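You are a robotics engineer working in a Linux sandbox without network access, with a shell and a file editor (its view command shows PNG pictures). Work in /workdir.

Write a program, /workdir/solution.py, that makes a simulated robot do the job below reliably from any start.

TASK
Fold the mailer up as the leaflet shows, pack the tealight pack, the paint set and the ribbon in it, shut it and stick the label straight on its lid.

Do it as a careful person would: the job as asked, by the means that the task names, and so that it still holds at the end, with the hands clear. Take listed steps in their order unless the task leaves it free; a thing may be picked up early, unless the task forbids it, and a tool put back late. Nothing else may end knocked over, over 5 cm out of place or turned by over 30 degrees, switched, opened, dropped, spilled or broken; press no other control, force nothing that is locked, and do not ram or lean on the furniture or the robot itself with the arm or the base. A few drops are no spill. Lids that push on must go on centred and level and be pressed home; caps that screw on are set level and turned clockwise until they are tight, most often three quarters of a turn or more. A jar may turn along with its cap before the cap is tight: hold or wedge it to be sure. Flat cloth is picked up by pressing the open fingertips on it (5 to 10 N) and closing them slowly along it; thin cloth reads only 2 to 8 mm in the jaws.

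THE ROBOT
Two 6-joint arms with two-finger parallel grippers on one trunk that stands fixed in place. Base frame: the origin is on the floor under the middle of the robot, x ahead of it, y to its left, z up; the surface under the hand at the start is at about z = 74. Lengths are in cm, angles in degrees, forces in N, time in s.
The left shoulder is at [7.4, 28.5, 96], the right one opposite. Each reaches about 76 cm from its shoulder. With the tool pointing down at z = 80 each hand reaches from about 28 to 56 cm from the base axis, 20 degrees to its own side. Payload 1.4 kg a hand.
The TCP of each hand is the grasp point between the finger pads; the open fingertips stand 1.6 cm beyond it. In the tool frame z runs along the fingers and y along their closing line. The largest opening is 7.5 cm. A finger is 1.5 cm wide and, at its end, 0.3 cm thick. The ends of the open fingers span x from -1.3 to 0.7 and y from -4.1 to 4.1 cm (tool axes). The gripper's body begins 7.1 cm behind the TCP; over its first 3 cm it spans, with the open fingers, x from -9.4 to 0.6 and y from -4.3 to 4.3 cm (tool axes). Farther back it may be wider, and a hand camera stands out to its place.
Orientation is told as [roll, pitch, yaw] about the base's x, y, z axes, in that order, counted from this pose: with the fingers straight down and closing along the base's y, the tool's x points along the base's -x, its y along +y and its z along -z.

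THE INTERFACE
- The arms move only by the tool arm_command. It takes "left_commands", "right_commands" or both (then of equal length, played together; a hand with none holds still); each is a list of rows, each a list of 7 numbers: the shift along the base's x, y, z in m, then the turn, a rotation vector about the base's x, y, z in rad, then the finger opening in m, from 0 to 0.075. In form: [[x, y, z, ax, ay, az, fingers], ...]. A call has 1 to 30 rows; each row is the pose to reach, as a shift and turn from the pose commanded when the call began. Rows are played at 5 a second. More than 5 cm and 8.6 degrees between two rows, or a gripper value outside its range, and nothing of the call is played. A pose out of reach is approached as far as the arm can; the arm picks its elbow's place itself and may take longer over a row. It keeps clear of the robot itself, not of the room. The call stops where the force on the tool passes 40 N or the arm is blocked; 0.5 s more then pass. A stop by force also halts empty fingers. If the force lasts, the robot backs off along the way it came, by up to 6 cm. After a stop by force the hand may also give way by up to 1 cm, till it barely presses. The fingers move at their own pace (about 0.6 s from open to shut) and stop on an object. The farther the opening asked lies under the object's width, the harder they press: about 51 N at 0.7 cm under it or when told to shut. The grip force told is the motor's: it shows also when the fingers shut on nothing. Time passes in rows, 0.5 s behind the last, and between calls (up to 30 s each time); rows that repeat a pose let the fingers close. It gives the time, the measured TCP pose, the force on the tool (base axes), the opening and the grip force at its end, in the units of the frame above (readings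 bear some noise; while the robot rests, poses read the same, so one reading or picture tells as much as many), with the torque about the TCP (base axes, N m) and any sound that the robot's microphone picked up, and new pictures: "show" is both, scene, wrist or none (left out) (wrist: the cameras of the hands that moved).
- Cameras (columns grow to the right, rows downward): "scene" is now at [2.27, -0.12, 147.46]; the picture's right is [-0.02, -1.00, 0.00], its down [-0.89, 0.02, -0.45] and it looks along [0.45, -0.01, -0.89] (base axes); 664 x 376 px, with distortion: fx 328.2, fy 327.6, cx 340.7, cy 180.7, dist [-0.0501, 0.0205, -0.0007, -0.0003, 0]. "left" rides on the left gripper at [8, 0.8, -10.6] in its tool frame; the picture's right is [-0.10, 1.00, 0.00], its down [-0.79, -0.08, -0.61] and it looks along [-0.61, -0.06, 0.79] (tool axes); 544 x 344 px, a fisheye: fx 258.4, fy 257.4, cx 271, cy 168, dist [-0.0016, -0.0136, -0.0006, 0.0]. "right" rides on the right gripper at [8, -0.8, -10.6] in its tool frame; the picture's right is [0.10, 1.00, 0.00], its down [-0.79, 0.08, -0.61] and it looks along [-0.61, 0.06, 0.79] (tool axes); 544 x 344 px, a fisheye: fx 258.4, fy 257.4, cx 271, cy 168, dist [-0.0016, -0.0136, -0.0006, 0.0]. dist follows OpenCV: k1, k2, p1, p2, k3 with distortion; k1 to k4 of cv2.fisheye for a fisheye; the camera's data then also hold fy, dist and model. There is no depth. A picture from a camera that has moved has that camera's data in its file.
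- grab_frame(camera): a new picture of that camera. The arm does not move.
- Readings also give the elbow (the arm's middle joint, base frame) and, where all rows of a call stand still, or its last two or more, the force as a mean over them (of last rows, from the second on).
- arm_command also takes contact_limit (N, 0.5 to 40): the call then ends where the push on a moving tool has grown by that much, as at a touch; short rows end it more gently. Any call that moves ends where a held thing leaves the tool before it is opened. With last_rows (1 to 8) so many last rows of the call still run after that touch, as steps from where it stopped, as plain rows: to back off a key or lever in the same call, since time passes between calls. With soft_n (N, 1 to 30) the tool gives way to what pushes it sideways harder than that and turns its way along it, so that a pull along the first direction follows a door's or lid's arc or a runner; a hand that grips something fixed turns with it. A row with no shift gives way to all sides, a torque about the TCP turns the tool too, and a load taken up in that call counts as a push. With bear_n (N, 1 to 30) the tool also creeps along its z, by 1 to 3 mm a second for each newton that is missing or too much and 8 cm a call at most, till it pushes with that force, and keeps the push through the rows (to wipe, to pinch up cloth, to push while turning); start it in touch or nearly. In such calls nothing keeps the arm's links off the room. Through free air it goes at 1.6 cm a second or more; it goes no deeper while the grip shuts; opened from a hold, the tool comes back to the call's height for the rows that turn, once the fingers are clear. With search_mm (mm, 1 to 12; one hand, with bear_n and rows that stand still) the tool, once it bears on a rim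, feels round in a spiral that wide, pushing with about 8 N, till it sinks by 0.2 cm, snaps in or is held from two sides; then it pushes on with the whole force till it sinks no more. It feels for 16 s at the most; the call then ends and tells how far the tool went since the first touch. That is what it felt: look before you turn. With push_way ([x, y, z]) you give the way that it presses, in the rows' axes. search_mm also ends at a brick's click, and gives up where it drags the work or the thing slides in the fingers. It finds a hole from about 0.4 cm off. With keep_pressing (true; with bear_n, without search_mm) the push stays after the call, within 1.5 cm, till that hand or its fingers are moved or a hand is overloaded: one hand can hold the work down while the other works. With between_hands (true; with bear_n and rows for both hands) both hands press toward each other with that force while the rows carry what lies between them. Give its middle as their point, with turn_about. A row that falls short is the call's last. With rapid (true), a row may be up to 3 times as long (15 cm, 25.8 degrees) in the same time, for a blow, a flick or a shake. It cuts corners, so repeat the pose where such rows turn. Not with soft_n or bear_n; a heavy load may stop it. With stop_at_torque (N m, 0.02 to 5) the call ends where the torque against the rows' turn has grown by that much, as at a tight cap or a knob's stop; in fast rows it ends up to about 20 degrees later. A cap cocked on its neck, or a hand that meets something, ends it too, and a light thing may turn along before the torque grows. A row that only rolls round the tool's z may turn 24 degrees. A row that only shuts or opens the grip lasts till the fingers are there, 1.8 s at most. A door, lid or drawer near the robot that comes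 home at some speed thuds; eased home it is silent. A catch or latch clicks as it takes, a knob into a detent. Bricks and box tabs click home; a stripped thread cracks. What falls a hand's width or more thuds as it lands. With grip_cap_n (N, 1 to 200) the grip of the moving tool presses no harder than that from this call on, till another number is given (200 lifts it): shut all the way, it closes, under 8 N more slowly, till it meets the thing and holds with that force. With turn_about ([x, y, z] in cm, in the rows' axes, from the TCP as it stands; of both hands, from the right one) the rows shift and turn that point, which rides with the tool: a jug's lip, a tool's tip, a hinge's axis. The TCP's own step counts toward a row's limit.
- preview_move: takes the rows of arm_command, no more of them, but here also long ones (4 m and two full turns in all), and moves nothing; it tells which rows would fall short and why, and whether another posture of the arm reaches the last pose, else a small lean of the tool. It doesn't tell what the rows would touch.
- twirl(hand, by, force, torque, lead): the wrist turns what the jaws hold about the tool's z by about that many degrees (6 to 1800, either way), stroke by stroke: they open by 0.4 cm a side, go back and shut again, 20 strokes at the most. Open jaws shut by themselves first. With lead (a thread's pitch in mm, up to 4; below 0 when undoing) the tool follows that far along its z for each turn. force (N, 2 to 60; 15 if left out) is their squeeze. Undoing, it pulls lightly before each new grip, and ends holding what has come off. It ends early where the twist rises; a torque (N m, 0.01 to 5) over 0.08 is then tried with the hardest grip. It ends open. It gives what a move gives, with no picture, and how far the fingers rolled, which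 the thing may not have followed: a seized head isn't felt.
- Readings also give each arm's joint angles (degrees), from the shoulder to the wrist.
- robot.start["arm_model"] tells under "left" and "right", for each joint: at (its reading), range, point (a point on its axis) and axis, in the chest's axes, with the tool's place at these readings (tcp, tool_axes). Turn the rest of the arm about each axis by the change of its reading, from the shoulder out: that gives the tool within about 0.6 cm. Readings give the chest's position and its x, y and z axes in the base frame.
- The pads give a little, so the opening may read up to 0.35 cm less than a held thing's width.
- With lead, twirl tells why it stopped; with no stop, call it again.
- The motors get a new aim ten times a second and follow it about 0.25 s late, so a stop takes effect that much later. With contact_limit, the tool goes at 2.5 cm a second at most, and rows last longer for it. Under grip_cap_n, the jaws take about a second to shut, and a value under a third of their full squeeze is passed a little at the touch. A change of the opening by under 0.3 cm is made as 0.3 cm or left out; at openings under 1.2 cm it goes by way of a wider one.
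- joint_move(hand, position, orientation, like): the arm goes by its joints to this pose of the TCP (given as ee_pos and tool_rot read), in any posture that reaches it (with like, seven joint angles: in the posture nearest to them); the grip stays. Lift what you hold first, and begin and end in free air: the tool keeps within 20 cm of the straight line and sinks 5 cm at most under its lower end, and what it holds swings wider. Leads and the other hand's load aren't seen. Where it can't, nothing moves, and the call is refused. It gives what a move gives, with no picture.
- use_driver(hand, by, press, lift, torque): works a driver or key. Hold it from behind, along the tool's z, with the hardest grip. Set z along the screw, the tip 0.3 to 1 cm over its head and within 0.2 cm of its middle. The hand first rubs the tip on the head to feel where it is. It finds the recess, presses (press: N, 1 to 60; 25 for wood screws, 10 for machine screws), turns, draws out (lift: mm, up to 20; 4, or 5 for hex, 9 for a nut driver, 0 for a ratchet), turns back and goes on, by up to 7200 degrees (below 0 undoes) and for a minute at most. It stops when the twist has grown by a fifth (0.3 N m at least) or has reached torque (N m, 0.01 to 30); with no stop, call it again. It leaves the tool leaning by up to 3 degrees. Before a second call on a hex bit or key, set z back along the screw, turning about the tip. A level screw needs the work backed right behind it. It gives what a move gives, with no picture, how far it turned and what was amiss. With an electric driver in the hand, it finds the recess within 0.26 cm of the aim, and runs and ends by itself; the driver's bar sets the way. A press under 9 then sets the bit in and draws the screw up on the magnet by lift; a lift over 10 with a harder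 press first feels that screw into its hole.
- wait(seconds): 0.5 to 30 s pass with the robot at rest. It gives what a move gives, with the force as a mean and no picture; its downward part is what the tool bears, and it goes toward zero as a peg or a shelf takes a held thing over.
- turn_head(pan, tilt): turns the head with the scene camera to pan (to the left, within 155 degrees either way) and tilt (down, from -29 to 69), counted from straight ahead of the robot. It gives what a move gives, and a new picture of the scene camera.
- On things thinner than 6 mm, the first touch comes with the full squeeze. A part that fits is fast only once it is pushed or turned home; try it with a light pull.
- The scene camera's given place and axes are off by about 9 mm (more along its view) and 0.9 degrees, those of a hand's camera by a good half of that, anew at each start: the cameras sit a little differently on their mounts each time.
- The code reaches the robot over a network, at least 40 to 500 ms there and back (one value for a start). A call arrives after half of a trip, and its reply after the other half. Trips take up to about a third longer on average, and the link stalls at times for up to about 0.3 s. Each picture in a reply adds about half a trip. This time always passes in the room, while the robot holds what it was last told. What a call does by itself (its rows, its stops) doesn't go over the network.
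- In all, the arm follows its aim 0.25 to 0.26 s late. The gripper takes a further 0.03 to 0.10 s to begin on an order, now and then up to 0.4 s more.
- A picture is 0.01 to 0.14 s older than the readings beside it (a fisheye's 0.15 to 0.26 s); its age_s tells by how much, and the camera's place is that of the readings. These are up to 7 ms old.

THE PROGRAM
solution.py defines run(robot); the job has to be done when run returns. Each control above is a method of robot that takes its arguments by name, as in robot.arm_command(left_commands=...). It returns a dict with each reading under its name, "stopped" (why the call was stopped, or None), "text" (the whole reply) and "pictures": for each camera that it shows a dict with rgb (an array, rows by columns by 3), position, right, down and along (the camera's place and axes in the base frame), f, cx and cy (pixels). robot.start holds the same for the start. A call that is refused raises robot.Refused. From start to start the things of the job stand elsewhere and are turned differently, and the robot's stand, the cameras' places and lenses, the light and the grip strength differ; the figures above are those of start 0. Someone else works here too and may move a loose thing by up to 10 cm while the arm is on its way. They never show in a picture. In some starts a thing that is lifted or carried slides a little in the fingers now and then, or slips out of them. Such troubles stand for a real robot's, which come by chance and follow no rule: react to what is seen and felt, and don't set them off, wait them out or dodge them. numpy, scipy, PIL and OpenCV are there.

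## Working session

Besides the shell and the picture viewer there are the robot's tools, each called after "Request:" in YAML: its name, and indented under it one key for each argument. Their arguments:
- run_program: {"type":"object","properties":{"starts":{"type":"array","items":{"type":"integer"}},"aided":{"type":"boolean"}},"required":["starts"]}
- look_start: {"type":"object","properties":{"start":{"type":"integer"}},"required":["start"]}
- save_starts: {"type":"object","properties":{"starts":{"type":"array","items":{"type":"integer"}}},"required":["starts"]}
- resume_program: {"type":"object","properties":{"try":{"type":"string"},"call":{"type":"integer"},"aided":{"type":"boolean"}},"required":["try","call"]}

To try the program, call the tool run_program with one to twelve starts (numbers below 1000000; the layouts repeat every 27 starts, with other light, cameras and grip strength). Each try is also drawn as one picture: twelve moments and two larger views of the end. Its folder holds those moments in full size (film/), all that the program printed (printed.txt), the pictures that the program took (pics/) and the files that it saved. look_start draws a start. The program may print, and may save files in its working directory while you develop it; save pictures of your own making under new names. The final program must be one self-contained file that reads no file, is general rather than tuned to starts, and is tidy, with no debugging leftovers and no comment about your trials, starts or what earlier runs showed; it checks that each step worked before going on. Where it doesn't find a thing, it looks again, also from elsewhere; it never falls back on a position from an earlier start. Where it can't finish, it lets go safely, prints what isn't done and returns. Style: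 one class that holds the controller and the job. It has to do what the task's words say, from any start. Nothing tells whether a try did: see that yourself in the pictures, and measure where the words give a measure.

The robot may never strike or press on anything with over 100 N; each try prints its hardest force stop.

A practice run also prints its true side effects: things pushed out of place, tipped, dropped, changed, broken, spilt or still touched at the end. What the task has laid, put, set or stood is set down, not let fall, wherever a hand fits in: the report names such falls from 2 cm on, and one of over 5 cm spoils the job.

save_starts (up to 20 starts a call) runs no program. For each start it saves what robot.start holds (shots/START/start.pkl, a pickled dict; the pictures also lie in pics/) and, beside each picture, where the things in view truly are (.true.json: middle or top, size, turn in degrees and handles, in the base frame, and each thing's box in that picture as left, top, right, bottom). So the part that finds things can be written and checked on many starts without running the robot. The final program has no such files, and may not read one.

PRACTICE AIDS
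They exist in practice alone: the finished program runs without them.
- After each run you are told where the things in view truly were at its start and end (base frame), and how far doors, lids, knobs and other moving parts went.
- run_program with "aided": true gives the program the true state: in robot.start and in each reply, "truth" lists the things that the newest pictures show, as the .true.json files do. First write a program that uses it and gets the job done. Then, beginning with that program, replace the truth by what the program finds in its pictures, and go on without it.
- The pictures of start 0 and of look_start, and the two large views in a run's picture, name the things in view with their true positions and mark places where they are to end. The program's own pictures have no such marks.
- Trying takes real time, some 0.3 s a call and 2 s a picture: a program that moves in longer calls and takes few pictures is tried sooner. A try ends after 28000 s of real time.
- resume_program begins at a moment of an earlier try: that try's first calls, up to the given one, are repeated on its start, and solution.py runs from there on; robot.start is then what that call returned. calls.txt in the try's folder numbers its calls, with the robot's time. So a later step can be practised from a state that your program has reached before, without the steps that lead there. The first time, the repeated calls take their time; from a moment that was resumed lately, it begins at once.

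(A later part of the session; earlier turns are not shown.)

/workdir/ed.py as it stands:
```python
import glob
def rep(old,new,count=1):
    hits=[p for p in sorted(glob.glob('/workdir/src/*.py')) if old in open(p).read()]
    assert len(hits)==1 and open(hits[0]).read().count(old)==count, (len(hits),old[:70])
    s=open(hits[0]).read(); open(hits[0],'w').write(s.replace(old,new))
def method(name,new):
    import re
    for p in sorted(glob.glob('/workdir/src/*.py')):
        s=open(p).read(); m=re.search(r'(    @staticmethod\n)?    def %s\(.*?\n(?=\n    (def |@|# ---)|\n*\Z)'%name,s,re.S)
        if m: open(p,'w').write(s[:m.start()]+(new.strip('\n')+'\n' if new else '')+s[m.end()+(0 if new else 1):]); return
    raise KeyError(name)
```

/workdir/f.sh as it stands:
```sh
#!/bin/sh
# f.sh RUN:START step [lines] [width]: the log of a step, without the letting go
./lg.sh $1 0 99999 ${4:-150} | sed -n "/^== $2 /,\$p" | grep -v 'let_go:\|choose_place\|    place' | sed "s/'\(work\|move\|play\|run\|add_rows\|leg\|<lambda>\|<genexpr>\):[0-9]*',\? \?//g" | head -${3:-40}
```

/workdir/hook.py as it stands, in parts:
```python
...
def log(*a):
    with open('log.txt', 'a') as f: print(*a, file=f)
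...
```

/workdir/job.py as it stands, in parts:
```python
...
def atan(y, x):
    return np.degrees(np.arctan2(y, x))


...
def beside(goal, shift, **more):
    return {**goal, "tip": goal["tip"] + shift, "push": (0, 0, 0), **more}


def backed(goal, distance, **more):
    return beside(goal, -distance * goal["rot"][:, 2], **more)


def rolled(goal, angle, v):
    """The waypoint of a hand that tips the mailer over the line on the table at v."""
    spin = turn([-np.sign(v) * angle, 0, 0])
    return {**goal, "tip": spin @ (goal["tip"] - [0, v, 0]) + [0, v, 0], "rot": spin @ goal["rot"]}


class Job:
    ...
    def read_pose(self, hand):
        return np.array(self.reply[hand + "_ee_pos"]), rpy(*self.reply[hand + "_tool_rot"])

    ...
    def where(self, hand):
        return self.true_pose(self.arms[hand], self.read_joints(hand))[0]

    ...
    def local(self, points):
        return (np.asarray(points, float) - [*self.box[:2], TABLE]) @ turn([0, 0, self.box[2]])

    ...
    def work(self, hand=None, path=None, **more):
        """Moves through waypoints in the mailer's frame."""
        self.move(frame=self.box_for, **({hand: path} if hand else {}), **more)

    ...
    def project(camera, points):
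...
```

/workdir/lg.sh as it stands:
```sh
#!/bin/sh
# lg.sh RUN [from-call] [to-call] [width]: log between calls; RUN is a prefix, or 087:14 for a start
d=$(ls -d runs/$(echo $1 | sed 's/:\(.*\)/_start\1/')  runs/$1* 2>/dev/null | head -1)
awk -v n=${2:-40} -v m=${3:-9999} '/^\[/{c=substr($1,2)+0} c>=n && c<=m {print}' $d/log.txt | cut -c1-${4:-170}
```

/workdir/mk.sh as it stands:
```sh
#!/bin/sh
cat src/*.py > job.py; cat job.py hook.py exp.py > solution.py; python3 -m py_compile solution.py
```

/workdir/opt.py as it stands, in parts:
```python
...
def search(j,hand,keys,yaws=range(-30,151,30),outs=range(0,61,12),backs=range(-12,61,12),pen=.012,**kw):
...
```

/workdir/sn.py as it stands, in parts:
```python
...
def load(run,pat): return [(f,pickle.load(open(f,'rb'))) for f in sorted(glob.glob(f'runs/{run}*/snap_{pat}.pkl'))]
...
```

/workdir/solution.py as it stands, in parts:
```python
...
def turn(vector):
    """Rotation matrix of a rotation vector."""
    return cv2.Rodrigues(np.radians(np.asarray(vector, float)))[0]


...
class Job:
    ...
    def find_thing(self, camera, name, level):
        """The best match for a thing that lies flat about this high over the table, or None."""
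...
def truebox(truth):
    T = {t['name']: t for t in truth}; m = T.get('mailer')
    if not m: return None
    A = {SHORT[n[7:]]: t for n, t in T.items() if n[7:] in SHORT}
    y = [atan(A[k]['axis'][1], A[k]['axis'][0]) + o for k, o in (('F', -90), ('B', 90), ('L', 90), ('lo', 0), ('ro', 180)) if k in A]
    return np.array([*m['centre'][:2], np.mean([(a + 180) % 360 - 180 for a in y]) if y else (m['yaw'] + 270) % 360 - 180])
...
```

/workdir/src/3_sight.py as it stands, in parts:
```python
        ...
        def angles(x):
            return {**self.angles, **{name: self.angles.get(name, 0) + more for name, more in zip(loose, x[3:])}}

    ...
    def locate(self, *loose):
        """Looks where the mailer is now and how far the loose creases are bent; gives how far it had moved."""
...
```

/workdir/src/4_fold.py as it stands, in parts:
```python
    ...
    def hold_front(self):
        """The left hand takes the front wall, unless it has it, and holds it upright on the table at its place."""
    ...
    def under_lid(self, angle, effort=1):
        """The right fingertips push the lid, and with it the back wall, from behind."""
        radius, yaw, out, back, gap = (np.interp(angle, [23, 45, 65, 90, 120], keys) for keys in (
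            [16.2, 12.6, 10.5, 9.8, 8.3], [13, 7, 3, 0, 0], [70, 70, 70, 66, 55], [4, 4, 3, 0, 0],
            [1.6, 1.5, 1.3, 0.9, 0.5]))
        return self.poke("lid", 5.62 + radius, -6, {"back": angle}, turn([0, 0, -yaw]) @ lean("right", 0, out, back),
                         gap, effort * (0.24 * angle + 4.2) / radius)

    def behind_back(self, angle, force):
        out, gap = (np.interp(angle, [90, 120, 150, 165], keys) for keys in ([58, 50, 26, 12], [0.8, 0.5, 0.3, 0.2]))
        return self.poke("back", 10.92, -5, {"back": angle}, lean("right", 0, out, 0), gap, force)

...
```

Request:
resume_program:
  try: "122_start139"
  call: 172
  aided: true

```text
start 139: the program ran to its end; ended at 232 s after 32 calls; force stops 0; side effects: parcel front is still touched; picture: runs/123_start139/film.png
truly, at the start (base frame, cm): mailer middle [34.2, 2.3, 74.1], turned -89.0 degrees; tealight pack middle [30.3, -36.1, 75.9], turned -77.0 degrees; mailer inside top [34.6, 2.3, 74.3], turned -89.0 degrees; paint set middle [39.2, -34.6, 75.9], turned -84.0 degrees; ribbon middle [48.1, -33.1, 75.8], turned -80.0 degrees; label middle [39.5, 36.0, 81.5], turned -90.0 degrees; mailer right inner wall middle [34.4, -17.6, 74.1], turned to 0.0 degrees (shut 90.0, open 0.0); mailer right wall top middle [34.4, -14.2, 74.1], turned to 0.0 degrees (shut 90.0, open 0.0); mailer right outer wall middle [34.4, -10.7, 74.1], turned to -0.0 degrees (shut 90.0, open 0.0); project board middle [39.2, -34.6, 74.4], turned -80.0 degrees; mailer right front ear middle [25.7, -9.8, 74.1], turned to -0.0 degrees (shut 90.0, open 0.0); mailer front wall middle [25.5, 2.2, 74.1], turned to 0.0 degrees (shut 90.0, open 0.0); mailer right back ear middle [43.0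, -9.6, 74.1], turned to 0.0 degrees (shut 90.0, open 0.0); mailer left front ear middle [25.5, 14.2, 74.1], turned to -0.0 degrees (shut 90.0, open 0.0); mailer left outer wall middle [34.1, 15.3, 74.1], turned to -0.0 degrees (shut 90.0, open 0.0); mailer back wall middle [43.1, 2.4, 74.1], turned to -0.0 degrees (shut 90.0, open 0.0)
truly, at the end (base frame, cm): mailer middle [39.4, 3.2, 74.2], turned -91.0 degrees; tealight pack middle [30.3, -36.1, 75.9], turned -77.0 degrees; mailer inside top [39.8, 3.2, 74.3], turned -91.0 degrees; paint set middle [39.2, -34.6, 75.9], turned -84.0 degrees; ribbon middle [48.1, -33.1, 75.8], turned -80.0 degrees; label middle [39.5, 36.0, 81.5], turned -90.0 degrees; mailer left front ear middle [33.9, 15.3, 77.2], turned to 0.0 degrees (shut 90.0, open 0.0); mailer front wall middle [33.7, 3.3, 77.3], turned to 89.5 degrees (shut 90.0, open 0.0); mailer right lid wing middle [45.0, -7.8, 85.9], turned to 11.5 degrees (shut 90.0, open 0.0); mailer left outer wall middle [39.6, 16.2, 74.2], turned to 0.0 degrees (shut 90.0, open 0.0); mailer right back ear middle [46.3, -8.2, 77.3], turned to -41.8 degrees (shut 90.0, open 0.0); mailer left wall top middle [39.6, 19.7, 74.2], turned to 0.9 degrees (shut 90.0, open 0.0); mailer back wall middle [44.8, 3.2, 77.3], turned to 94.7 degrees (shut 90.0, open 0.0); mailer left back ear middle [46.6, 14.5, 77.3], turned to -41.8 degrees (shut 90.0, open 0.0); mailer left lid wing middle [45.7, 14.2, 85.9], turned to 1.4 degrees (shut 90.0, open 0.0); mailer left inner wall middle [39.7, 23.1, 74.3], turned to 0.8 degrees (shut 90.0, open 0.0)
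truly, parts that move: mailer right inner wall turns from 90 (shut) to 0 (open) degrees: 0 at the start, 0 to 0 on the way, -0 at the end; mailer right wall top turns from 90 (shut) to 0 (open) degrees: 0 at the start, 0 to 0.3 on the way, 0.3 at the end; mailer right outer wall turns from 90 (shut) to 0 (open) degrees: -0 at the start, -0 to 0.8 on the way, 0 at the end; mailer right front ear turns from 90 (shut) to 0 (open) degrees: -0 at the start, -0 to 170.4 on the way, 94.5 at the end; mailer front wall turns from 90 (shut) to 0 (open) degrees: 0 at the start, 0 to 116.3 on the way, 89.5 at the end; mailer right back ear turns from 90 (shut) to 0 (open) degrees: 0 at the start, -77.7 to 0.4 on the way, -41.8 at the end; mailer left front ear turns from 90 (shut) to 0 (open) degrees: -0 at the start, -0 to -0 on the way, 0 at the end; mailer left outer wall turns from 90 (shut) to 0 (open) degrees: -0 at the start, -0 to 2.2 on the way, 0 at the end
```

Request:
resume_program:
  try: "122_start143"
  call: 210
  aided: true

```text
start 143: the program ran to its end; ended at 332 s after 93 calls; force stops 0; side effects: parcel front is still touched; picture: runs/124_start143/film.png
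truly, at the start (base frame, cm): mailer middle [32.1, -5.1, 74.1], turned -88.0 degrees; tealight pack middle [39.2, -41.3, 75.9], turned -61.0 degrees; mailer inside top [32.5, -5.1, 74.3], turned -88.0 degrees; paint set middle [47.3, -37.4, 75.9], turned -68.0 degrees; ribbon middle [55.4, -33.5, 75.8], turned -64.0 degrees; label middle [39.5, 36.0, 81.5], turned -90.0 degrees; mailer left front ear middle [23.0, 6.6, 74.1], turned to -0.0 degrees (shut 90.0, open 0.0); mailer left outer wall middle [31.7, 7.9, 74.1], turned to -0.0 degrees (shut 90.0, open 0.0); mailer left wall top middle [31.5, 11.4, 74.1], turned to 0.0 degrees (shut 90.0, open 0.0); mailer front wall middle [23.4, -5.4, 74.1], turned to 0.0 degrees (shut 90.0, open 0.0); mailer left inner wall middle [31.4, 14.8, 74.1], turned to 0.0 degrees (shut 90.0, open 0.0); mailer left back ear middle [40.4, 7.2, 74.1], turned to 0.0 degrees (shut 90.0, open 0.0); mailer back wall middle [40.9, -4.8, 74.1], turned to -0.0 degrees (shut 90.0, open 0.0); mailer right front ear middle [23.9, -17.4, 74.1], turned to -0.0 degrees (shut 90.0, open 0.0); mailer left lid wing middle [49.2, 6.6, 74.1], turned to 0.0 degrees (shut 90.0, open 0.0); mailer right outer wall middle [32.6, -18.1, 74.1], turned to -0.0 degrees (shut 90.0, open 0.0)
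truly, at the end (base frame, cm): mailer middle [37.4, -1.2, 74.1], turned -91.0 degrees; tealight pack middle [39.2, -41.3, 75.9], turned -61.0 degrees; mailer inside top [37.8, -1.2, 74.3], turned -91.0 degrees; paint set middle [47.3, -37.4, 75.9], turned -68.0 degrees; ribbon middle [55.4, -33.5, 75.8], turned -64.0 degrees; label middle [39.5, 36.0, 81.5], turned -90.0 degrees; mailer left front ear middle [32.0, 10.9, 77.2], turned to 0.0 degrees (shut 90.0, open 0.0); mailer front wall middle [31.7, -1.1, 77.3], turned to 89.6 degrees (shut 90.0, open 0.0); mailer right lid wing middle [43.6, -12.4, 85.8], turned to -0.9 degrees (shut 90.0, open 0.0); mailer left outer wall middle [37.6, 11.8, 74.2], turned to 0.0 degrees (shut 90.0, open 0.0); mailer right back ear middle [44.2, -12.7, 77.3], turned to -40.3 degrees (shut 90.0, open 0.0); mailer left wall top middle [37.7, 15.3, 74.2], turned to 1.2 degrees (shut 90.0, open 0.0); mailer back wall middle [42.8, -1.3, 77.3], turned to 94.0 degrees (shut 90.0, open 0.0); mailer left back ear middle [44.7, 10.1, 77.3], turned to -40.3 degrees (shut 90.0, open 0.0); mailer left lid wing middle [43.9, 9.7, 85.9], turned to 1.3 degrees (shut 90.0, open 0.0); mailer left inner wall middle [37.8, 18.7, 74.3], turned to 1.2 degrees (shut 90.0, open 0.0)
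truly, parts that move: mailer left front ear turns from 90 (shut) to 0 (open) degrees: -0 at the start, -0 to 0.3 on the way, 0 at the end; mailer left outer wall turns from 90 (shut) to 0 (open) degrees: -0 at the start, -0.1 to 2.3 on the way, 0 at the end; mailer left wall top turns from 90 (shut) to 0 (open) degrees: 0 at the start, 0 to 8 on the way, 1.2 at the end; mailer front wall turns from 90 (shut) to 0 (open) degrees: 0 at the start, 0 to 116 on the way, 89.6 at the end; mailer left inner wall turns from 90 (shut) to 0 (open) degrees: 0 at the start, 0 to 7.2 on the way, 1.2 at the end; mailer left back ear turns from 90 (shut) to 0 (open) degrees: 0 at the start, -40.3 to 1.4 on the way, -40.3 at the end; mailer back wall turns from 90 (shut) to 0 (open) degrees: -0 at the start, -0 to 162.1 on the way, 94 at the end; mailer right front ear turns from 90 (shut) to 0 (open) degrees: -0 at the start, -0 to 171.2 on the way, 93.2 at the end
Trying to raise the back wall: the lid didn't come up.
```

Request:
resume_program:
  try: "122_start140"
  call: 150
  aided: true

```text
start 140: the program ran to its end; ended at 337 s after 153 calls; force stops 0; side effects: none; picture: runs/125_start140/film.png
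truly, at the start (base frame, cm): mailer middle [42.6, -3.6, 74.1], turned -86.0 degrees; tealight pack middle [42.2, -40.5, 75.9], turned -73.0 degrees; mailer inside top [43.0, -3.6, 74.3], turned -86.0 degrees; paint set middle [50.9, -38.3, 75.9], turned -80.0 degrees; ribbon middle [59.6, -36.1, 75.8], turned -76.0 degrees; label middle [54.5, 31.0, 81.5], turned -90.0 degrees; mailer left front ear middle [33.0, 7.7, 74.1], turned to -0.0 degrees (shut 90.0, open 0.0); mailer front wall middle [33.8, -4.3, 74.1], turned to -0.0 degrees (shut 90.0, open 0.0); mailer left outer wall middle [41.6, 9.4, 74.1], turned to -0.0 degrees (shut 90.0, open 0.0); mailer left wall top middle [41.3, 12.8, 74.1], turned to 0.0 degrees (shut 90.0, open 0.0); mailer left inner wall middle [41.0, 16.3, 74.1], turned to 0.0 degrees (shut 90.0, open 0.0); mailer right front ear middle [34.9, -16.2, 74.1], turned to -0.0 degrees (shut 90.0, open 0.0); mailer left back ear middle [50.3, 9.0, 74.1], turned to 0.0 degrees (shut 90.0, open 0.0); mailer back wall middle [51.4, -2.9, 74.1], turned to -0.0 degrees (shut 90.0, open 0.0); mailer right outer wall middle [43.6, -16.6, 74.1], turned to -0.0 degrees (shut 90.0, open 0.0); mailer right wall top middle [43.8, -20.0, 74.1], turned to 0.0 degrees (shut 90.0, open 0.0)
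truly, at the end (base frame, cm): mailer middle [34.6, 2.4, 74.2], turned -121.0 degrees; tealight pack middle [42.2, -40.5, 75.9], turned -73.0 degrees; mailer inside top [34.9, 2.2, 74.3], turned -121.0 degrees; paint set middle [50.9, -38.3, 75.9], turned -80.0 degrees; ribbon middle [59.6, -36.1, 75.8], turned -76.0 degrees; label middle [54.5, 31.0, 81.5], turned -90.0 degrees; project board middle [50.9, -38.3, 74.4], turned -76.0 degrees; mailer left front ear middle [34.7, 16.4, 76.7], turned to -1.0 degrees (shut 90.0, open 0.0); mailer right lid wing middle [40.2, -13.9, 83.0], turned to 1.4 degrees (shut 90.0, open 0.0); mailer left inner wall middle [44.9, 19.4, 74.3], turned to 1.0 degrees (shut 90.0, open 0.0); mailer right inner wall middle [24.2, -14.6, 74.1], turned to -0.1 degrees (shut 90.0, open 0.0); mailer left wall top middle [43.1, 16.5, 74.2], turned to 0.9 degrees (shut 90.0, open 0.0); label feeder middle [59.5, 31.0, 77.7], turned -90.0 degrees; mailer right back ear middle [35.0, -11.9, 76.2], turned to 0.5 degrees (shut 90.0, open 0.0); mailer left outer wall middle [41.3, 13.5, 74.2], turned to 0.4 degrees (shut 90.0, open 0.0); mailer right wall top middle [26.0, -11.7, 74.1], turned to -0.1 degrees (shut 90.0, open 0.0)
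truly, parts that move: mailer left front ear turns from 90 (shut) to 0 (open) degrees: -0 at the start, -1 to 0.3 on the way, -1 at the end; mailer front wall turns from 90 (shut) to 0 (open) degrees: -0 at the start, -0 to 115.8 on the way, 60.1 at the end; mailer left outer wall turns from 90 (shut) to 0 (open) degrees: -0 at the start, -0 to 2.3 on the way, 0.4 at the end; mailer left wall top turns from 90 (shut) to 0 (open) degrees: 0 at the start, 0 to 9 on the way, 0.9 at the end; mailer left inner wall turns from 90 (shut) to 0 (open) degrees: 0 at the start, 0 to 8 on the way, 1 at the end; mailer right front ear turns from 90 (shut) to 0 (open) degrees: -0 at the start, -0 to 170.9 on the way, 92.7 at the end; mailer left back ear turns from 90 (shut) to 0 (open) degrees: 0 at the start, 0 to 1.4 on the way, 1.2 at the end; mailer back wall turns from 90 (shut) to 0 (open) degrees: -0 at the start, -0 to 87.4 on the way, 43.6 at the end
Trying to raise the back wall: the lid didn't come up.
Trying to raise the back wall: the lid didn't come up.
Trying to raise the back wall: the lid didn't come up.
```

```bash
cd /workdir; for r in 123 124 125; do ./f.sh $r back 18 190; echo; done
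```

```text
== back call 172 t=193 cpu=1 [38.36  2.74 -2.01] F=87 rfe=93
[175] hold_front:1093   | d[-0.0,-0.0,-0] L[-5.8,6.0,3.3]F[1,0,8]g0.2/58
[177] fold_back:1137  F=80 | d[0.2,0.2,1] L[-6.0,5.8,3.4]F[0,1,0]g0.2/58
[180] fold_back:1140  F=71 lo=2 | d[0.1,2.1,1] tilt18 L[-6.2,8.5,9.1]F[1,-1,-1]g0.2/58 R[17.8,-17.0,8.7]F[-1,1,1]g0.0/45
[182] fold_back:1141  rw=3 L=2 B=2 | d[0.4,2.4,3] tilt18 R[21.1,-6.4,4.6]F[-2,-2,1]g0.0/44
[184] fold_back:1142  rw=21 F=92 L=4 | d[0.9,1.7,6] tilt7 L[-5.8,7.0,3.3]F[-2,6,15]g0.2/58 R[21.2,-6.5,4.3]F[-1,-1,-1]g0.0/45
[186] fold_back:1144  rw=16 L=-4 B=96 | d[0.0,1.0,0] tilt2 L[-5.7,7.0,3.3]F[-1,4,16]g0.2/58 R[5.4,-6.8,9.0]F[5,-2,-1]g0.0/45
    is_bent back True
[189] fold_back:1147  rbe=-5 F=55 B=139 L=-1 | d[0.0,0.8,0] L[-7.7,6.8,2.9]F[-10,8,20]g0.2/58 R[1.4,-5.3,4.3]F[4,-1,5]g0.0/45
[191] fold_back:1150  rbe=-15 B=144 L=-7 | d[0.0,0.8,0] R[0.9,-5.3,3.7]F[5,-1,13]g0.0/44
[193] fold_back:1150  rbe=-25 B=148 L=-12 | d[0.0,0.8,0] R[0.5,-5.5,3.1]F[6,-1,19]g0.0/44
[195] fold_back:1150  rbe=-34 B=150 L=-16 | d[0.0,0.8,0] R[0.3,-5.5,2.8]F[6,-2,23]g0.0/44
[197] fold_back:1150  rbe=-45 rw=8 B=153 L=-20 | d[0.0,0.8,0] R[0.1,-5.5,2.5]F[6,-1,24]g0.0/44
[199] fold_back:1150  rbe=-66 B=160 L=-33 | d[0.0,0.8,0] R[-0.1,-5.5,1.8]F[6,1,24]g0.0/44
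[201] fold_back:1155  rbe=-78 B=162 L=-37 | d[0.0,0.8,0] R[-0.2,-5.6,1.6]F[7,-1,25]g0.0/44
[203] fold_back:1156  F=90 rw=12 lo=0 rbe=-42 B=95 lbe=-42 | d[0.3,0.3,1] R[10.2,-15.6,12.1]F[-1,0,-1]g0.0/44 L[-5.4,6.4,3.4]F[-1,0,14]g0.2/59
    fit 2 moved [0.26 0.35 0.42] err [-0.09  0.01 -0.22] {'lid': -12, 'left_back_ear': -33, 'right_back_ear': -42} 234 2
== rbe call 204 t=232 cpu=1 [38.76  3.18 -0.66] lbe=-42 B=95 L=-37 F=90 rbe=-42 rfe=94 rw=12

== back call 210 t=232 cpu=1 [37.51 -1.13  0.13] rfe=93 F=86
[213] hold_front:1093   | d[0.1,0.1,-0] L[-5.8,6.1,3.4]F[0,0,10]g0.2/57
[215] fold_back:1137  F=80 | d[0.1,0.0,-0] L[-6.1,5.9,3.4]F[0,1,1]g0.2/57
[218] fold_back:1140  F=71 | d[0.1,3.0,3] tilt14 L[-6.2,9.1,8.7]F[1,0,-1]g0.2/56 R[18.1,-17.0,9.4]F[-2,0,1]g0.0/39
[220] fold_back:1141  L=2 B=3 | d[0.1,3.1,3] tilt14 R[21.1,-6.0,5.5]F[-2,0,0]g0.0/40
[222] fold_back:1142  F=85 L=0 B=0 | d[0.1,1.2,2] L[-6.3,6.9,3.6]F[-1,6,17]g0.2/57 R[21.3,-6.0,5.6]F[-1,0,0]g0.0/39
[224] fold_back:1144  F=91 | d[0.1,1.2,2] L[-5.9,7.0,3.7]F[0,3,17]g0.2/57 R[3.4,-6.0,9.2]F[2,1,-1]g0.0/40
    is_bent back False
TROUBLE ['fold_back:1146'] RuntimeError("the lid didn't come up")
    relocated [39.   -0.32  1.03] {'back': 0, 'lid': 0}
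[245] hold_front:1079   | d[0.0,0.1,-1] L[-9.1,5.9,12.7]F[1,-1,0]g3.0/0
[248] hold_front:1081   | d[0.1,0.1,-0] L[-9.2,5.9,6.6]F[0,0,2]g3.0/0
[256] hold_front:1083   | d[0.1,0.1,-0] L[-7.2,5.8,3.1]F[-3,0,2]g0.2/57
[258] hold_front:1086  F=89 | d[0.1,0.1,-0] L[-5.6,5.9,3.5]F[0,0,5]g0.2/57
[261] hold_front:1092   | d[0.1,0.1,-0] L[-5.4,5.8,3.8]F[0,-1,0]g0.2/57
[263] hold_front:1092  F=87 | d[0.4,0.3,-0] L[-5.3,5.8,3.9]F[2,0,0]g0.2/56
[271] hold_front:1092  F=89 | d[-0.1,0.4,-0] L[-5.8,6.0,3.5]F[0,2,9]g0.2/57
[274] hold_front:1093  F=86 | d[0.1,0.1,-0] L[-5.8,5.9,3.5]F[1,-1,9]g0.2/57

== back call 150 t=171 cpu=0 [39.02 -0.95 -0.67] rfe=93 F=87
[153] hold_front:1093   | d[0.1,0.1,-0] L[-5.9,6.0,3.3]F[1,-1,8]g0.2/60
[155] fold_back:1137  F=80 | d[0.2,0.1,0] L[-6.1,5.8,3.4]F[0,0,2]g0.2/60
[158] fold_back:1140  F=74 lo=2 lt=8 li=7 | d[-0.2,2.0,-0] tilt24 L[-6.3,8.9,8.9]F[1,-1,0]g0.2/60 R[18.0,-16.9,9.1]F[-2,1,0]g0.0/46
[160] fold_back:1141   | d[-0.2,2.0,-0] tilt24 R[21.1,-5.9,5.2]F[-1,0,1]g0.0/46
[162] fold_back:1142  rw=3 F=92 L=5 lt=1 li=1 | d[-1.4,2.1,2] tilt4 L[-7.5,7.7,3.2]F[-2,7,18]g0.2/60 R[21.2,-6.0,4.7]F[0,0,-1]g0.0/46
[164] fold_back:1144  rw=1 L=14 B=83 | d[-1.6,1.9,1] L[-7.3,7.6,3.2]F[-5,4,18]g0.2/60 R[5.3,-6.0,10.3]F[6,0,3]g0.0/46
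    is_bent back False
TROUBLE ['fold_back:1146'] RuntimeError("the lid didn't come up")
    relocated [ 33.45   3.38 -32.49] {'back': 48, 'lid': 1}
[185] hold_front:1079   | d[0.0,0.1,-0] L[-9.0,6.0,12.5]F[0,0,0]g3.2/0
[188] hold_front:1081   | d[0.0,0.2,-0] L[-9.5,6.0,6.2]F[0,0,2]g3.2/0
[196] hold_front:1083   | d[0.1,0.1,0] L[-7.2,6.0,3.0]F[0,0,0]g0.2/60
[198] hold_front:1086  F=90 | d[0.1,0.2,-0] L[-5.9,6.0,3.3]F[-1,1,4]g0.2/60
[201] hold_front:1092  F=88 | d[0.1,-0.0,1] L[-5.7,5.8,3.7]F[0,0,0]g0.2/60
[203] hold_front:1092   | d[-0.0,0.0,-0] tilt3 L[-5.6,5.9,3.9]F[0,1,0]g0.2/60
[211] hold_front:1092  F=90 | d[0.1,0.0,0] L[-5.6,6.0,3.2]F[-1,1,9]g0.2/60
[214] hold_front:1093  F=87 | d[0.1,0.0,-0] L[-5.9,6.0,3.2]F[1,-1,8]g0.2/61
```

```bash
cd /workdir && PYTHONPATH=. python3 - <<'E'
from ed import *
method("fold_back", '''
    def raise_lid(self, pivot):
        """Tips the blank over the line at v = pivot to get under the lid, and pushes it up and well over."""
        hold, under = partial(self.pinch, "left"), self.under_lid(23, 0)
        self.hold_front()
        self.work("left", hold(80, 0, 8))
        self.locate()
        self.work(left=[rolled(hold(80, 0, 8), roll, pivot) for roll in (8, 16, 24)],
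                  right=backed(under, 12, free=True))
        self.work("right", [beside(under, [-2, -9.5, -1.5]), under])
        self.work(left=[rolled(hold(80, 0, 8), 16, 14.6), rolled(hold(82, 0, 10), 8, 14.6), hold(85, 12, 15)],
                  right=[under, under, self.under_lid(23)])
        self.work(left=hold(90, 12, 35), right=[self.under_lid(angle) for angle in (33, 45, 60, 75, 88, 100)])
        self.work(left=[hold(80, 10, 18), hold(65, 8, 5), hold(58, 6, 5), hold(56, 4, 5)],
                  right=[self.under_lid(110), *(self.behind_back(angle, angle / 20) for angle in (120, 130, 140))])

    def fold_back(self):
        """Bends the back wall so far over that it stays upright; a hand that has missed the lid overshoots."""
        def bent():
            u, _, height = self.local(self.where("right"))
            return atan(height, u - 5.62)

        hold = partial(self.pinch, "left")
        for pivot in (15.5, 21):
            self.raise_lid(pivot)
            caught = bent() < 150
            for angle, force in ((150, 12), (158, 17), (161, 20), (163, 22), (166, 24), (168, 27)) * int(caught):
                self.work("right", self.behind_back(angle, force), rest=3)
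                if bent() > 156.5 or np.linalg.norm(self.arms["right"].sent[0] - self.read_pose("right")[0]) > 12:
                    break
            self.work("right", {}, rest=12)
            self.work(right=[*(self.behind_back(angle, (angle - 80) / 15) for angle in (150, 135, 120, 105)),
                             self.under_lid(85, 0), self.under_lid(65, 0), backed(self.under_lid(65), 10)],
                      left=[hold(56, 4, 5), hold(60, 7, 5), hold(66, 10, 10), hold(75, 10, 14), hold(90, 10, 18)])
            if caught:
                self.angles.update(back=92, lid=-12, left_back_ear=-33, right_back_ear=-33)
                self.locate("lid", "left_back_ear", "right_back_ear")
                return
        raise RuntimeError("the fingers don't get under the lid")
''')
E
./mk.sh; python3 - <<'E'
import re,glob,numpy as np
A=[]
for p in glob.glob('/workdir/runs/1[012]*/log.txt'):
    for l in open(p):
        m=re.search(r'fold_back.* F=5\d.*R\[([-\d.]+),([-\d.]+),([-\d.]+)\]',l)
        if m: A.append(round(np.degrees(np.arctan2(float(m[3]),float(m[1])-5.62))))
print(sorted(A))
E
cat src/7_label.py; grep -h "filling" runs/122*/log.txt | cut -c1-220 | tail -30
```

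```text
[131, 132, 133, 133, 133, 134, 134, 134, 134, 134, 134, 134, 135, 135, 135, 135, 135, 135, 136, 136, 136, 136, 136, 136, 136, 136, 136, 136, 137, 137, 137, 137, 138, 138, 138, 138, 138, 138, 138, 139, 161, 162]
    # ---------------------------------------------------------------- the label

    def peel_label(self):
        """Pinches the corner that stands out of the feeder and peels the label off; gives its slip, or None."""
        found, corner = self.seek("left", "label", FEEDER), np.array([-2.4, 3.1, 0])

        def go(path, **more):
            self.move(frame=lambda hand: np.r_[found.centre[:2], found.yaw], **more,
                      left=[{**goal, "tip": goal["tip"] + (found.centre[2] - TABLE) * UP} for goal in path])

        def peel(angle, force):
            return waypoint([-1.1 - 1.3 * cos(angle), corner[1], 1.3 * sin(angle)], label_grip(angle), step=0.7,
                            push=force * np.array([-cos(angle), 0, sin(angle)]))

        near = waypoint(corner + [-6, 2, 5], label_grip(30), 2.4)
        for _ in range(3):
            go([{**near, "free": True}], step=3.5, rest=2)
            last, found = found, self.find_thing(self.look("left"), "label", FEEDER)
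            if not found:
                return None
            if np.linalg.norm(found.centre - last.centre) < 1.5:
                break
        frame = [*found.centre[:2], found.yaw]
        pinches = [waypoint(corner, label_grip(dip), 2.4) for dip in range(12, 31, 3)]
        pinch = next((goal for goal in pinches
                      if self.margin("left", self.placed(beside(goal, [-3, 0, FEEDER]), frame)) > 0.5), pinches[-1])
        go([beside(pinch, [-3, 0, 0])], rest=2)
        self.settle("left")
        for back in (0, 0.4, 0.8):
            go([beside(pinch, [-back, 0, 0], step=0.7)], rest=2)
            self.settle("left")
            self.move(left=dict(grip=0), rest=4, grip_cap_n=200)
            if self.width("left") < 0.2:
                break
            self.move(left=dict(grip=2.4), rest=3)
        else:
            go([beside(pinch, [-3, 0, 0]), near])
            return None
        go([peel(30, 1), peel(45, 2)])
        for force in (3, 5, 7, 9):
            go([peel(65, force)], rest=3)
            if self.where("left")[2] > found.centre[2] + 2.1:
                break
        go([waypoint(corner + [1, 0, 8], label_grip(65), step=0.7), waypoint(corner + [-3, -6, 12], label_grip(65))])
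        return self.label_slip()

    def dabs(self, spots):
        """Waypoints of the right fingertips that press on these spots of the lid, one by one."""
        path = []
        for u, v in spots:
            down = waypoint([u, v, LID_TOP], lean("right", 0, 22, 10), push=-6 * UP)
            path += [beside(down, 0.9 * UP), down, down, beside(down, 0.9 * UP)]
        return path

    def lay_label(self):
        """Lays the label down from its far edge on, and holds it there with the right hand to let go of its corner."""
        def lay(angle, height=0, **more):
            return waypoint([3.3 - 5.4 * cos(angle), 3.1, LID_TOP + 5.4 * sin(angle) + height], label_grip(dip), **more)

        slip = self.slip = self.peel_label() if self.slip is None else self.label_slip()
        if slip is None:
            raise RuntimeError("the label isn't in the fingers")
        self.locate()
        for dip in (30, 34, 38):
            if self.margin("left", self.placed(lay(11), self.box)) > 0.3:
                break
        self.approach("left", beside(lay(30, 7), [-2, 6, 0], free=True))
        self.work(left=lay(30, 2, step=1.5), right=self.beside_lid(), rest=3)
        self.settle("left")
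        self.arms["left"].held_box = np.r_[self.at([-slip[0], -slip[1], 0], self.box)[:2], self.box[2] - slip[2]]
        self.slip = None
        self.work("left", [lay(30, 1.5, step=1), *(lay(angle, step=0.5) for angle in (30, 20, 11))], rest=2)
        path = self.dabs([(2.2, -3.2), (2.2, -1.1), (2.2, 1.1), (2.2, 3.2), (0, -3.2), (0, -1.1), (1.2, 0.8)])
        self.work("right", beside(path[0], UP))
        self.settle("right")
        self.work("right", path[:-1] + [dict(push=-10 * UP)], rest=2)
        loose = beside(lay(11), [0.3, 0, 0.5], grip=1.6)
        self.work("left", loose, rest=3)
        self.work("left", [*(beside(loose, [-far, 0.4 * far, 0.15 * far], step=0.7, rot=label_grip(dip + more))
                             for far, more in ((1.5, 0), (3, 4), (4.3, 10))),
                           beside(loose, [-4, 4, 8], rot=label_grip(55))])
        self.arms["left"].held_box = None
        self.work("right", path[-1])
        self.park("left")

    @staticmethod
    def beside_lid():
        return waypoint([0, -11, LID_TOP + 7], lean("right", 0, 22, 10), free=True)

    def label_on_lid(self):
        self.park(*HANDS)
        self.locate()
        return self.find_thing(self.look(), "label", LID_TOP)

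    def stick_label(self):
        """Lays the label on the lid, unless it is there, and presses all of it on."""
        if self.slip is not None or not self.label_on_lid():
            self.lay_label()
        self.approach("right", self.beside_lid())
        self.work("right", [*self.dabs([(u, v) for u in (2.2, 0, -2.2) for v in (-3.4, -1.1, 1.1, 3.4)]),
                            self.beside_lid()])
        found = self.label_on_lid()
        if not found or (abs(self.local(found.centre)[:2]) > [2.2, 4]).any() or abs(found.yaw - self.box[2]) > 10:
            raise RuntimeError("the label isn't straight on the lid")

    def label_slip(self):
        """Lets the label hang before the scene camera; gives how it has slid and turned in the fingers, or None."""
        self.move(left=waypoint([42, 10, TABLE + 22], label_grip(100), free=True), rest=3)
        self.settle("left")
        camera, rot = self.look(), turn([0, 100, 0])
        centre = self.where("left") + rot @ [2.1, -3.1, 0]
        ways = np.array([[*0.6 * rot[:, 0], 0, 0, 0], [*0.6 * rot[:, 1], 0, 0, 0], [0, 0, 0, *6 * rot[:, 2]]])
        fit = self.fit_thing(camera, "label", self.thing_mask(camera, "label"), centre, rot, ways,
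                             np.mgrid[-4:5, -4:5, -6:7].reshape(3, -1).T)
        return np.r_[((fit.centre - centre) @ rot)[:2], turn_of(rot.T @ fit.rot)[2]] if fit.score > 0.6 else None

    filling 0.0 [('tealight pack', [3.3, -36.3, 1.9], -73.0, 0), ('paint set', [11.9, -33.9, 1.9], -80.0, 0), ('ribbon', [20.6, -31.5, 1.8], -76.0, 0)]
    filling 35.733902 [('tealight pack', [0.1, 4.8, 1.3], 0.0, 0), ('paint set', [12.0, -33.8, 1.9], -80.0, 0), ('ribbon', [20.6, -31.4, 1.8], -76.0, 0)]
    filling 35.833225 [('tealight pack', [0.1, 4.8, 1.3], 0.0, 0), ('paint set', [11.9, -33.8, 1.9], -80.0, 0), ('ribbon', [20.5, -31.4, 1.8], -76.0, 0)]
    filling 67.15485 [('tealight pack', [0.1, 4.9, 1.3], 0.0, 0), ('paint set', [0.0, -5.6, 1.3], -3.0, 0), ('ribbon', [20.5, -31.5, 1.8], -76.0, 0)]
    filling 67.02208 [('tealight pack', [0.1, 4.9, 1.3], 0.0, 0), ('paint set', [0.1, -5.6, 1.3], -3.0, 0), ('ribbon', [20.5, -31.5, 1.8], -76.0, 0)]
    filling 82.319374 [('tealight pack', [0.1, 5.1, 1.3], 0.0, 0), ('paint set', [0.0, -6.1, 1.3], 0.0, 0), ('ribbon', [-0.5, -0.7, 1.2], -70.0, 0)]
    filling 0.0 [('tealight pack', [-1.2, -41.7, 1.9], -12.0, 0), ('paint set', [1.3, -33.1, 1.9], -19.0, 0), ('ribbon', [3.7, -24.4, 1.8], -15.0, 0)]
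    filling 31.940517 [('tealight pack', [-0.6, 4.9, 1.3], 1.0, 0), ('paint set', [1.2, -33.1, 1.9], -19.0, 0), ('ribbon', [3.7, -24.4, 1.8], -15.0, 0)]
    filling 32.00504 [('tealight pack', [-0.6, 4.8, 1.3], 1.0, 0), ('paint set', [1.2, -33.1, 1.9], -19.0, 0), ('ribbon', [3.7, -24.4, 1.8], -15.0, 0)]
    filling 59.93312 [('tealight pack', [-0.6, 4.9, 1.3], 1.0, 0), ('paint set', [-0.0, -5.5, 1.3], -1.0, 0), ('ribbon', [3.7, -24.4, 1.8], -15.0, 0)]
    filling 59.857662 [('tealight pack', [-0.6, 4.9, 1.3], 1.0, 0), ('paint set', [-0.0, -5.5, 1.3], -1.0, 0), ('ribbon', [3.7, -24.4, 1.8], -15.0, 0)]
    filling 78.22806 [('tealight pack', [-0.5, 5.4, 1.3], -1.0, 0), ('paint set', [-0.0, -5.7, 1.3], 0.0, 0), ('ribbon', [-0.3, -0.6, 1.2], -21.0, 0)]
    filling 0.0 [('tealight pack', [16.4, -29.9, 1.9], 107.0, 0), ('paint set', [7.7, -32.0, 1.9], 100.0, 0), ('ribbon', [-1.0, -34.1, 1.8], 104.0, 0)]
    filling 37.2463 [('tealight pack', [0.3, 5.0, 1.3], -179.0, 0), ('paint set', [7.7, -32.0, 1.9], 100.0, 0), ('ribbon', [-1.1, -34.1, 1.8], 104.0, 0)]
    filling 37.336517 [('tealight pack', [0.3, 5.0, 1.3], -179.0, 0), ('paint set', [7.7, -32.0, 1.9], 100.0, 0), ('ribbon', [-1.1, -34.1, 1.8], 104.0, 0)]
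    filling 66.043884 [('tealight pack', [0.4, 4.9, 1.3], -179.0, 0), ('paint set', [-0.0, -5.6, 1.3], 179.0, 0), ('ribbon', [-1.1, -34.2, 1.8], 104.0, 0)]
    filling 66.30784 [('tealight pack', [0.4, 5.0, 1.3], -179.0, 0), ('paint set', [-0.0, -5.5, 1.3], 179.0, 0), ('ribbon', [-1.1, -34.1, 1.8], 104.0, 0)]
    filling 85.07384 [('tealight pack', [0.3, 5.2, 1.3], -180.0, 0), ('paint set', [-0.0, -5.8, 1.3], 180.0, 0), ('ribbon', [-0.1, -0.5, 1.2], 121.0, 0)]
    filling 0.0 [('tealight pack', [-8.1, -44.5, 1.9], -9.0, 0), ('paint set', [-6.5, -35.7, 1.9], -16.0, 0), ('ribbon', [-5.0, -26.8, 1.8], -12.0, 0)]
    filling 37.022617 [('tealight pack', [0.1, 4.7, 1.3], -3.0, 0), ('paint set', [-6.4, -35.7, 1.9], -16.0, 0), ('ribbon', [-4.9, -26.8, 1.8], -12.0, 0)]
    filling 37.162926 [('tealight pack', [0.1, 4.7, 1.3], -3.0, 0), ('paint set', [-6.5, -35.7, 1.9], -16.0, 0), ('ribbon', [-5.0, -26.8, 1.8], -12.0, 0)]
    filling 64.5972 [('tealight pack', [0.1, 4.7, 1.3], -3.0, 0), ('paint set', [-0.4, -5.6, 1.3], -4.0, 0), ('ribbon', [-4.9, -26.9, 1.8], -12.0, 0)]
    filling 64.74089 [('tealight pack', [0.1, 4.7, 1.3], -3.0, 0), ('paint set', [-0.4, -5.6, 1.3], -4.0, 0), ('ribbon', [-5.0, -26.8, 1.8], -12.0, 0)]
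    filling 80.300545 [('tealight pack', [0.3, 5.4, 1.3], -6.0, 0), ('paint set', [-0.4, -5.9, 1.3], -2.0, 0), ('ribbon', [-0.2, -0.8, 1.2], 8.0, 0)]
    filling 0.0 [('tealight pack', [-9.2, -42.8, 1.9], -56.0, 0), ('paint set', [-1.5, -38.2, 1.9], -63.0, 0), ('ribbon', [6.2, -33.5, 1.8], -59.0, 0)]
    filling 36.3293 [('tealight pack', [0.4, 5.0, 1.3], 3.0, 0), ('paint set', [-1.4, -38.2, 1.9], -63.0, 0), ('ribbon', [6.3, -33.5, 1.8], -59.0, 0)]
    filling 36.271362 [('tealight pack', [0.3, 5.0, 1.3], 3.0, 0), ('paint set', [-1.5, -38.2, 1.9], -63.0, 0), ('ribbon', [6.3, -33.5, 1.8], -59.0, 0)]
    filling 65.66069 [('tealight pack', [0.4, 5.0, 1.3], 3.0, 0), ('paint set', [0.0, -5.5, 1.3], -1.0, 0), ('ribbon', [6.2, -33.5, 1.8], -59.0, 0)]
    filling 66.048355 [('tealight pack', [0.4, 5.0, 1.3], 3.0, 0), ('paint set', [0.0, -5.5, 1.3], -1.0, 0), ('ribbon', [6.2, -33.5, 1.8], -59.0, 0)]
    filling 84.46732 [('tealight pack', [0.4, 5.2, 1.3], 2.0, 0), ('paint set', [0.1, -5.8, 1.3], 0.0, 0), ('ribbon', [0.1, -0.6, 1.2], -43.0, 0)]
```

```bash
cd /workdir && cat > t28.py <<'E'
import pickle,sys,glob,numpy as np,re
import solution as S
np.set_printoptions(suppress=True,linewidth=200,precision=1)
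j=S.Job.__new__(S.Job)
for d in sorted(sum((glob.glob('runs/%s*'%a) for a in sys.argv[1:]),[])):
    ps=sorted(glob.glob(d+'/snap_*label_on_lid_scene.pkl'),key=lambda p:int(p.split('snap_')[1].split('_')[0]))
    if not ps: continue
    s=pickle.load(open(ps[-1],'rb')); T={t['name']:t for t in s['truth']}; j.box=s['box']; j.angles=s['angles']
    f=j.find_thing(s['camera'],'label',S.LID_TOP)
    out=''
    if 'label' in T:
        b=S.truebox(s['truth']); L=T['label']; out='true %s yaw %.1f'%((np.array(L['centre'][:2])-b[:2])@S.turn([0,0,b[2]])[:2,:2],(L['yaw']-b[2])%180-90)
    print(d[5:],out,'| seen',None if not f else (j.local(f.centre)[:2],round(f.yaw-j.box[2],1),round(f.score,2)),'|',*[l.strip()[:110] for l in open(d+'/log.txt') if 'slip [' in l])
E
python3 t28.py 122 11; ./f.sh 122:136 label 60 150 | tail -36
```

```text
119_start78 true [ 0.2 -0.3] yaw -0.4 | seen (array([-0.2, -0.3]), np.float64(1.0), np.float64(0.95)) | slip [ 0.34  0.26 -1.82] [(array([-0.39, -2.87, -1.79]), -89.0, 99)]
122_start135 true [-0.5  0.3] yaw -6.0 | seen (array([-1. ,  0.3]), np.float64(-5.7), np.float64(0.95)) | slip [ 0.2  -0.5   4.94] [(array([-0.43, -3.64, -1.65]), -93.0, 97)]
122_start136 true [-0.5 -0.4] yaw 4.0 | seen (array([-1. , -0.6]), np.float64(5.2), np.float64(0.93)) | slip [ 0.44  0.57 -3.76] [(array([-0.48, -2.45, -1.65]), -89.0, 99)]
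122_start138 true [-0.2  0.2] yaw 1.0 | seen (array([-0.6, -0.1]), np.float64(0.0), np.float64(0.93)) | slip [ 1.14  0.34 -0.56] [(array([-0.61, -2.54, -2.65]), -89.0, 99)]
== label call 701 t=822 cpu=34 [39.04 -1.3   0.41] ri=89 rt=91 li=88 ro=90 lt=91 rfe=90 rbe=90 lo=90 lbe=90 lw=94 B=91 lfe=90 L=91 F=89 T=88 rw=94
[703] label_on_lid:1691   | d[-0.3,-0.1,-1] L[-8.4,43.4,21.8]F[-1,-1,0]g7.5/0 R[-9.2,-40.6,21.9]F[-1,1,1]g7.5/0
    fit 2 moved [0.08 0.02 0.12] err [0.33 0.09 0.99] {} 210 0
[707] seek:783   | d[-0.3,-0.1,-1] L[-8.4,43.4,21.8]F[-1,0,0]g7.5/0
[710] seek:795   | d[-0.3,-0.1,-1] L[-0.9,35.7,16.8]F[-1,0,0]g7.5/0
[713] go:1608   | d[-0.3,-0.1,-1] L[-3.0,42.0,12.4]F[0,0,1]g2.4/0
[716] go:1608   | d[-0.3,-0.1,-1] L[0.2,39.5,7.4]F[0,1,0]g2.4/0
[724] go:1608   | d[-0.3,-0.1,-1] L[3.1,39.5,7.6]F[-1,0,1]g2.4/0
[732] peel_label:1632   | d[-0.3,-0.1,-1] L[3.5,39.8,7.9]F[0,-1,2]g0.0/51
[734] go:1608   | d[-0.3,-0.1,-1] L[3.7,39.7,8.4]F[0,0,-1]g0.0/51
[736] go:1608   | d[-0.3,-0.1,-1] L[3.9,39.5,9.3]F[-2,0,0]g0.0/50
[738] go:1608   | d[-0.3,-0.1,-1] L[3.9,39.0,9.7]F[-1,-1,1]g0.0/51
[740] go:1608   | d[-0.3,-0.1,-1] L[0.5,33.9,19.8]F[2,1,1]g0.0/51
[742] label_slip:1708   | d[-0.3,-0.1,-1] L[3.2,11.3,21.8]F[-2,0,1]g0.0/51
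    slip [ 0.44  0.57 -3.76] [(array([-0.48, -2.45, -1.65]), -89.0, 99)]
[752] lay_label:1667   | d[-0.2,-0.1,-0] L[-3.2,8.9,16.9]F[0,0,0]g0.0/51
    fit 2 moved [ 0.14 -0.2  -1.82] err [ 0.35 -0.1  -1.36] {} 170 0
[755] lay_label:1668   | d[-0.4,0.1,1] L[-1.5,3.1,11.3]F[0,0,0]g0.0/52 R[0.3,-11.2,13.8]F[0,0,1]g0.0/39
[759] lay_label:1672   | d[-0.4,0.1,1] L[-2.6,2.4,7.7]F[0,0,1]g0.0/51
[761] lay_label:1674   | d[-0.4,0.1,1] R[2.1,-3.1,8.6]F[-2,0,0]g0.0/39
[767] lay_label:1676   | d[-0.4,0.1,1] R[1.2,0.1,6.4]F[-1,-2,14]g0.0/40
[769] lay_label:1678   | d[-0.4,0.1,1] L[-2.2,2.4,8.5]F[0,0,0]g1.6/0
[771] lay_label:1679   | d[-0.4,0.1,1] L[-6.5,5.9,16.2]F[1,0,-1]g1.6/0
[773] lay_label:1683   | d[-0.4,0.1,1] R[1.6,0.5,7.3]F[0,1,0]g0.0/40
[775] lay_label:1684   | d[-0.4,0.1,1] L[-10.6,43.1,21.9]F[-1,-1,1]g7.5/0
[777] stick_label:1699   | d[-0.4,0.1,1] R[0.7,-11.1,13.8]F[1,0,1]g0.0/39
    fit 2 moved [-0.01  0.2   1.9 ] err [0.34 0.1  0.55] {} 201 0
[786] stick_label:1700   | d[-0.3,-0.1,-1] R[0.5,-11.0,13.8]F[2,1,0]g0.0/40
[788] label_on_lid:1691   | d[-0.3,-0.1,-1] L[-9.0,43.3,21.9]F[-1,-1,1]g7.5/0 R[-8.9,-40.9,22.0]F[0,1,0]g7.5/0
== end call 790 t=957 cpu=40 [39.04 -1.25  0.15] ri=89 rt=91 li=88 ro=90 lt=91 rfe=90 rbe=90 lo=90 lbe=90 lw=94 B=91 lfe=90 L=91 F=89 T=88 rw=94Traceback (most recent call last):
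  File "/workdir/t28.py", line 12, in <module>
    b=S.truebox(s['truth']); L=T['label']; out='true %s yaw %.1f'%((np.array(L['centre'][:2])-b[:2])@S.turn([0,0,b[2]])[:2,:2],(L['yaw']-b[2])%180-90)
                                                                                              ~^^^^
TypeError: 'NoneType' object is not subscriptable
```

```bash
cd /workdir && sed -i "s/if 'label' in T:/if 'label' in T and S.truebox(s['truth']) is not None:/" t28.py && python3 t28.py 122_start14 122_start15 | sed 's/np.float64//g;s/array//g'; cat > t29.py <<'E'
import pickle,sys,glob,numpy as np,cv2
from job import *
j=Job.__new__(Job); rows=[]
for d in sys.argv[1:]:
    row=[]
    for pat,c in (('label_slip',[42,8,94]),('lay_label',None)):
        s=pickle.load(open(sorted(glob.glob(f'runs/{d}/snap_*_{pat}_scene.pkl'))[-1],'rb')); cam=s['camera']
        L=[t for t in s['truth'] if t['name']=='label']; print(d,pat,L and {k:v for k,v in L[0].items() if k not in('name','box')})
        p=j.project(cam,L[0]['centre'] if L else c).astype(int)
        row.append(cv2.resize(cam.rgb[p[1]-45:p[1]+45,p[0]-55:p[0]+55,::-1],None,fx=4,fy=4,interpolation=cv2.INTER_CUBIC))
    rows.append(np.vstack(row))
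cv2.imwrite('view/a.png',np.hstack(rows))
E
python3 t29.py 122_start135 122_start136 122_start142
```

```text
122_start140  | seen (([ 0.2, -0.2]), (-1.1), (0.95)) | slip [0.66 0.37 0.32] [(([-0.4 , -2.44, -2.44]), -89.0, 99)]
122_start141 true [ 0.3 -0.1] yaw 1.3 | seen (([-0.1, -0.1]), (0.8), (0.95)) | slip [ 0.57  0.55 -2.23] [(([-0.48, -2.41, -2.45]), -88.0, 99)]
122_start142 true [ 0.4 -0.3] yaw 2.7 | seen (([ 0.1, -0.4]), (2.1), (0.95)) | slip [ 0.21  0.4  -1.  ] [(([-0.06, -2.58, -2.1 ]), -89.0, 98)]
122_start151 true [-0.   0.5] yaw -1.6 | seen (([-0.4,  0.4]), (-1.5), (0.95)) | slip [-0.12 -0.17  2.37] [(([-0.04, -2.88, -1.79]), -90.0, 98)]
122_start154 true [0.2 0.1] yaw -2.0 | seen (([-0.1, -0.2]), (-2.6), (0.94)) | slip [ 0.11 -0.15  0.66] [(([-0.69, -2.97, -1.98]), -88.0, 99)]
122_start135 label_slip {'centre': [41.6, 5.9, 93.9], 'size': [9.0, 6.6, 0.0], 'yaw': -93.0, 'tilt': 97, 'foot_top_z': [90.6, 97.3]}
122_start135 lay_label {'centre': [38.2, 2.5, 88.3], 'size': [9.0, 6.6, 0.0], 'yaw': -99.0, 'tilt': 37, 'foot_top_z': [85.9, 90.7]}
122_start136 label_slip {'centre': [42.4, 7.7, 94.4], 'size': [9.0, 6.6, 0.0], 'yaw': -89.0, 'tilt': 99, 'foot_top_z': [91.1, 97.7]}
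122_start136 lay_label {'centre': [38.1, 5.1, 89.7], 'size': [9.0, 6.6, 0.0], 'yaw': -92.0, 'tilt': 35, 'foot_top_z': [87.5, 91.9]}
122_start142 label_slip {'centre': [42.1, 7.2, 94.0], 'size': [9.0, 6.6, 0.0], 'yaw': -89.0, 'tilt': 98, 'foot_top_z': [90.4, 97.5]}
122_start142 lay_label {'centre': [37.6, 1.2, 88.3], 'size': [9.0, 6.6, 0.0], 'yaw': -92.0, 'tilt': 37, 'foot_top_z': [85.9, 90.7]}
```

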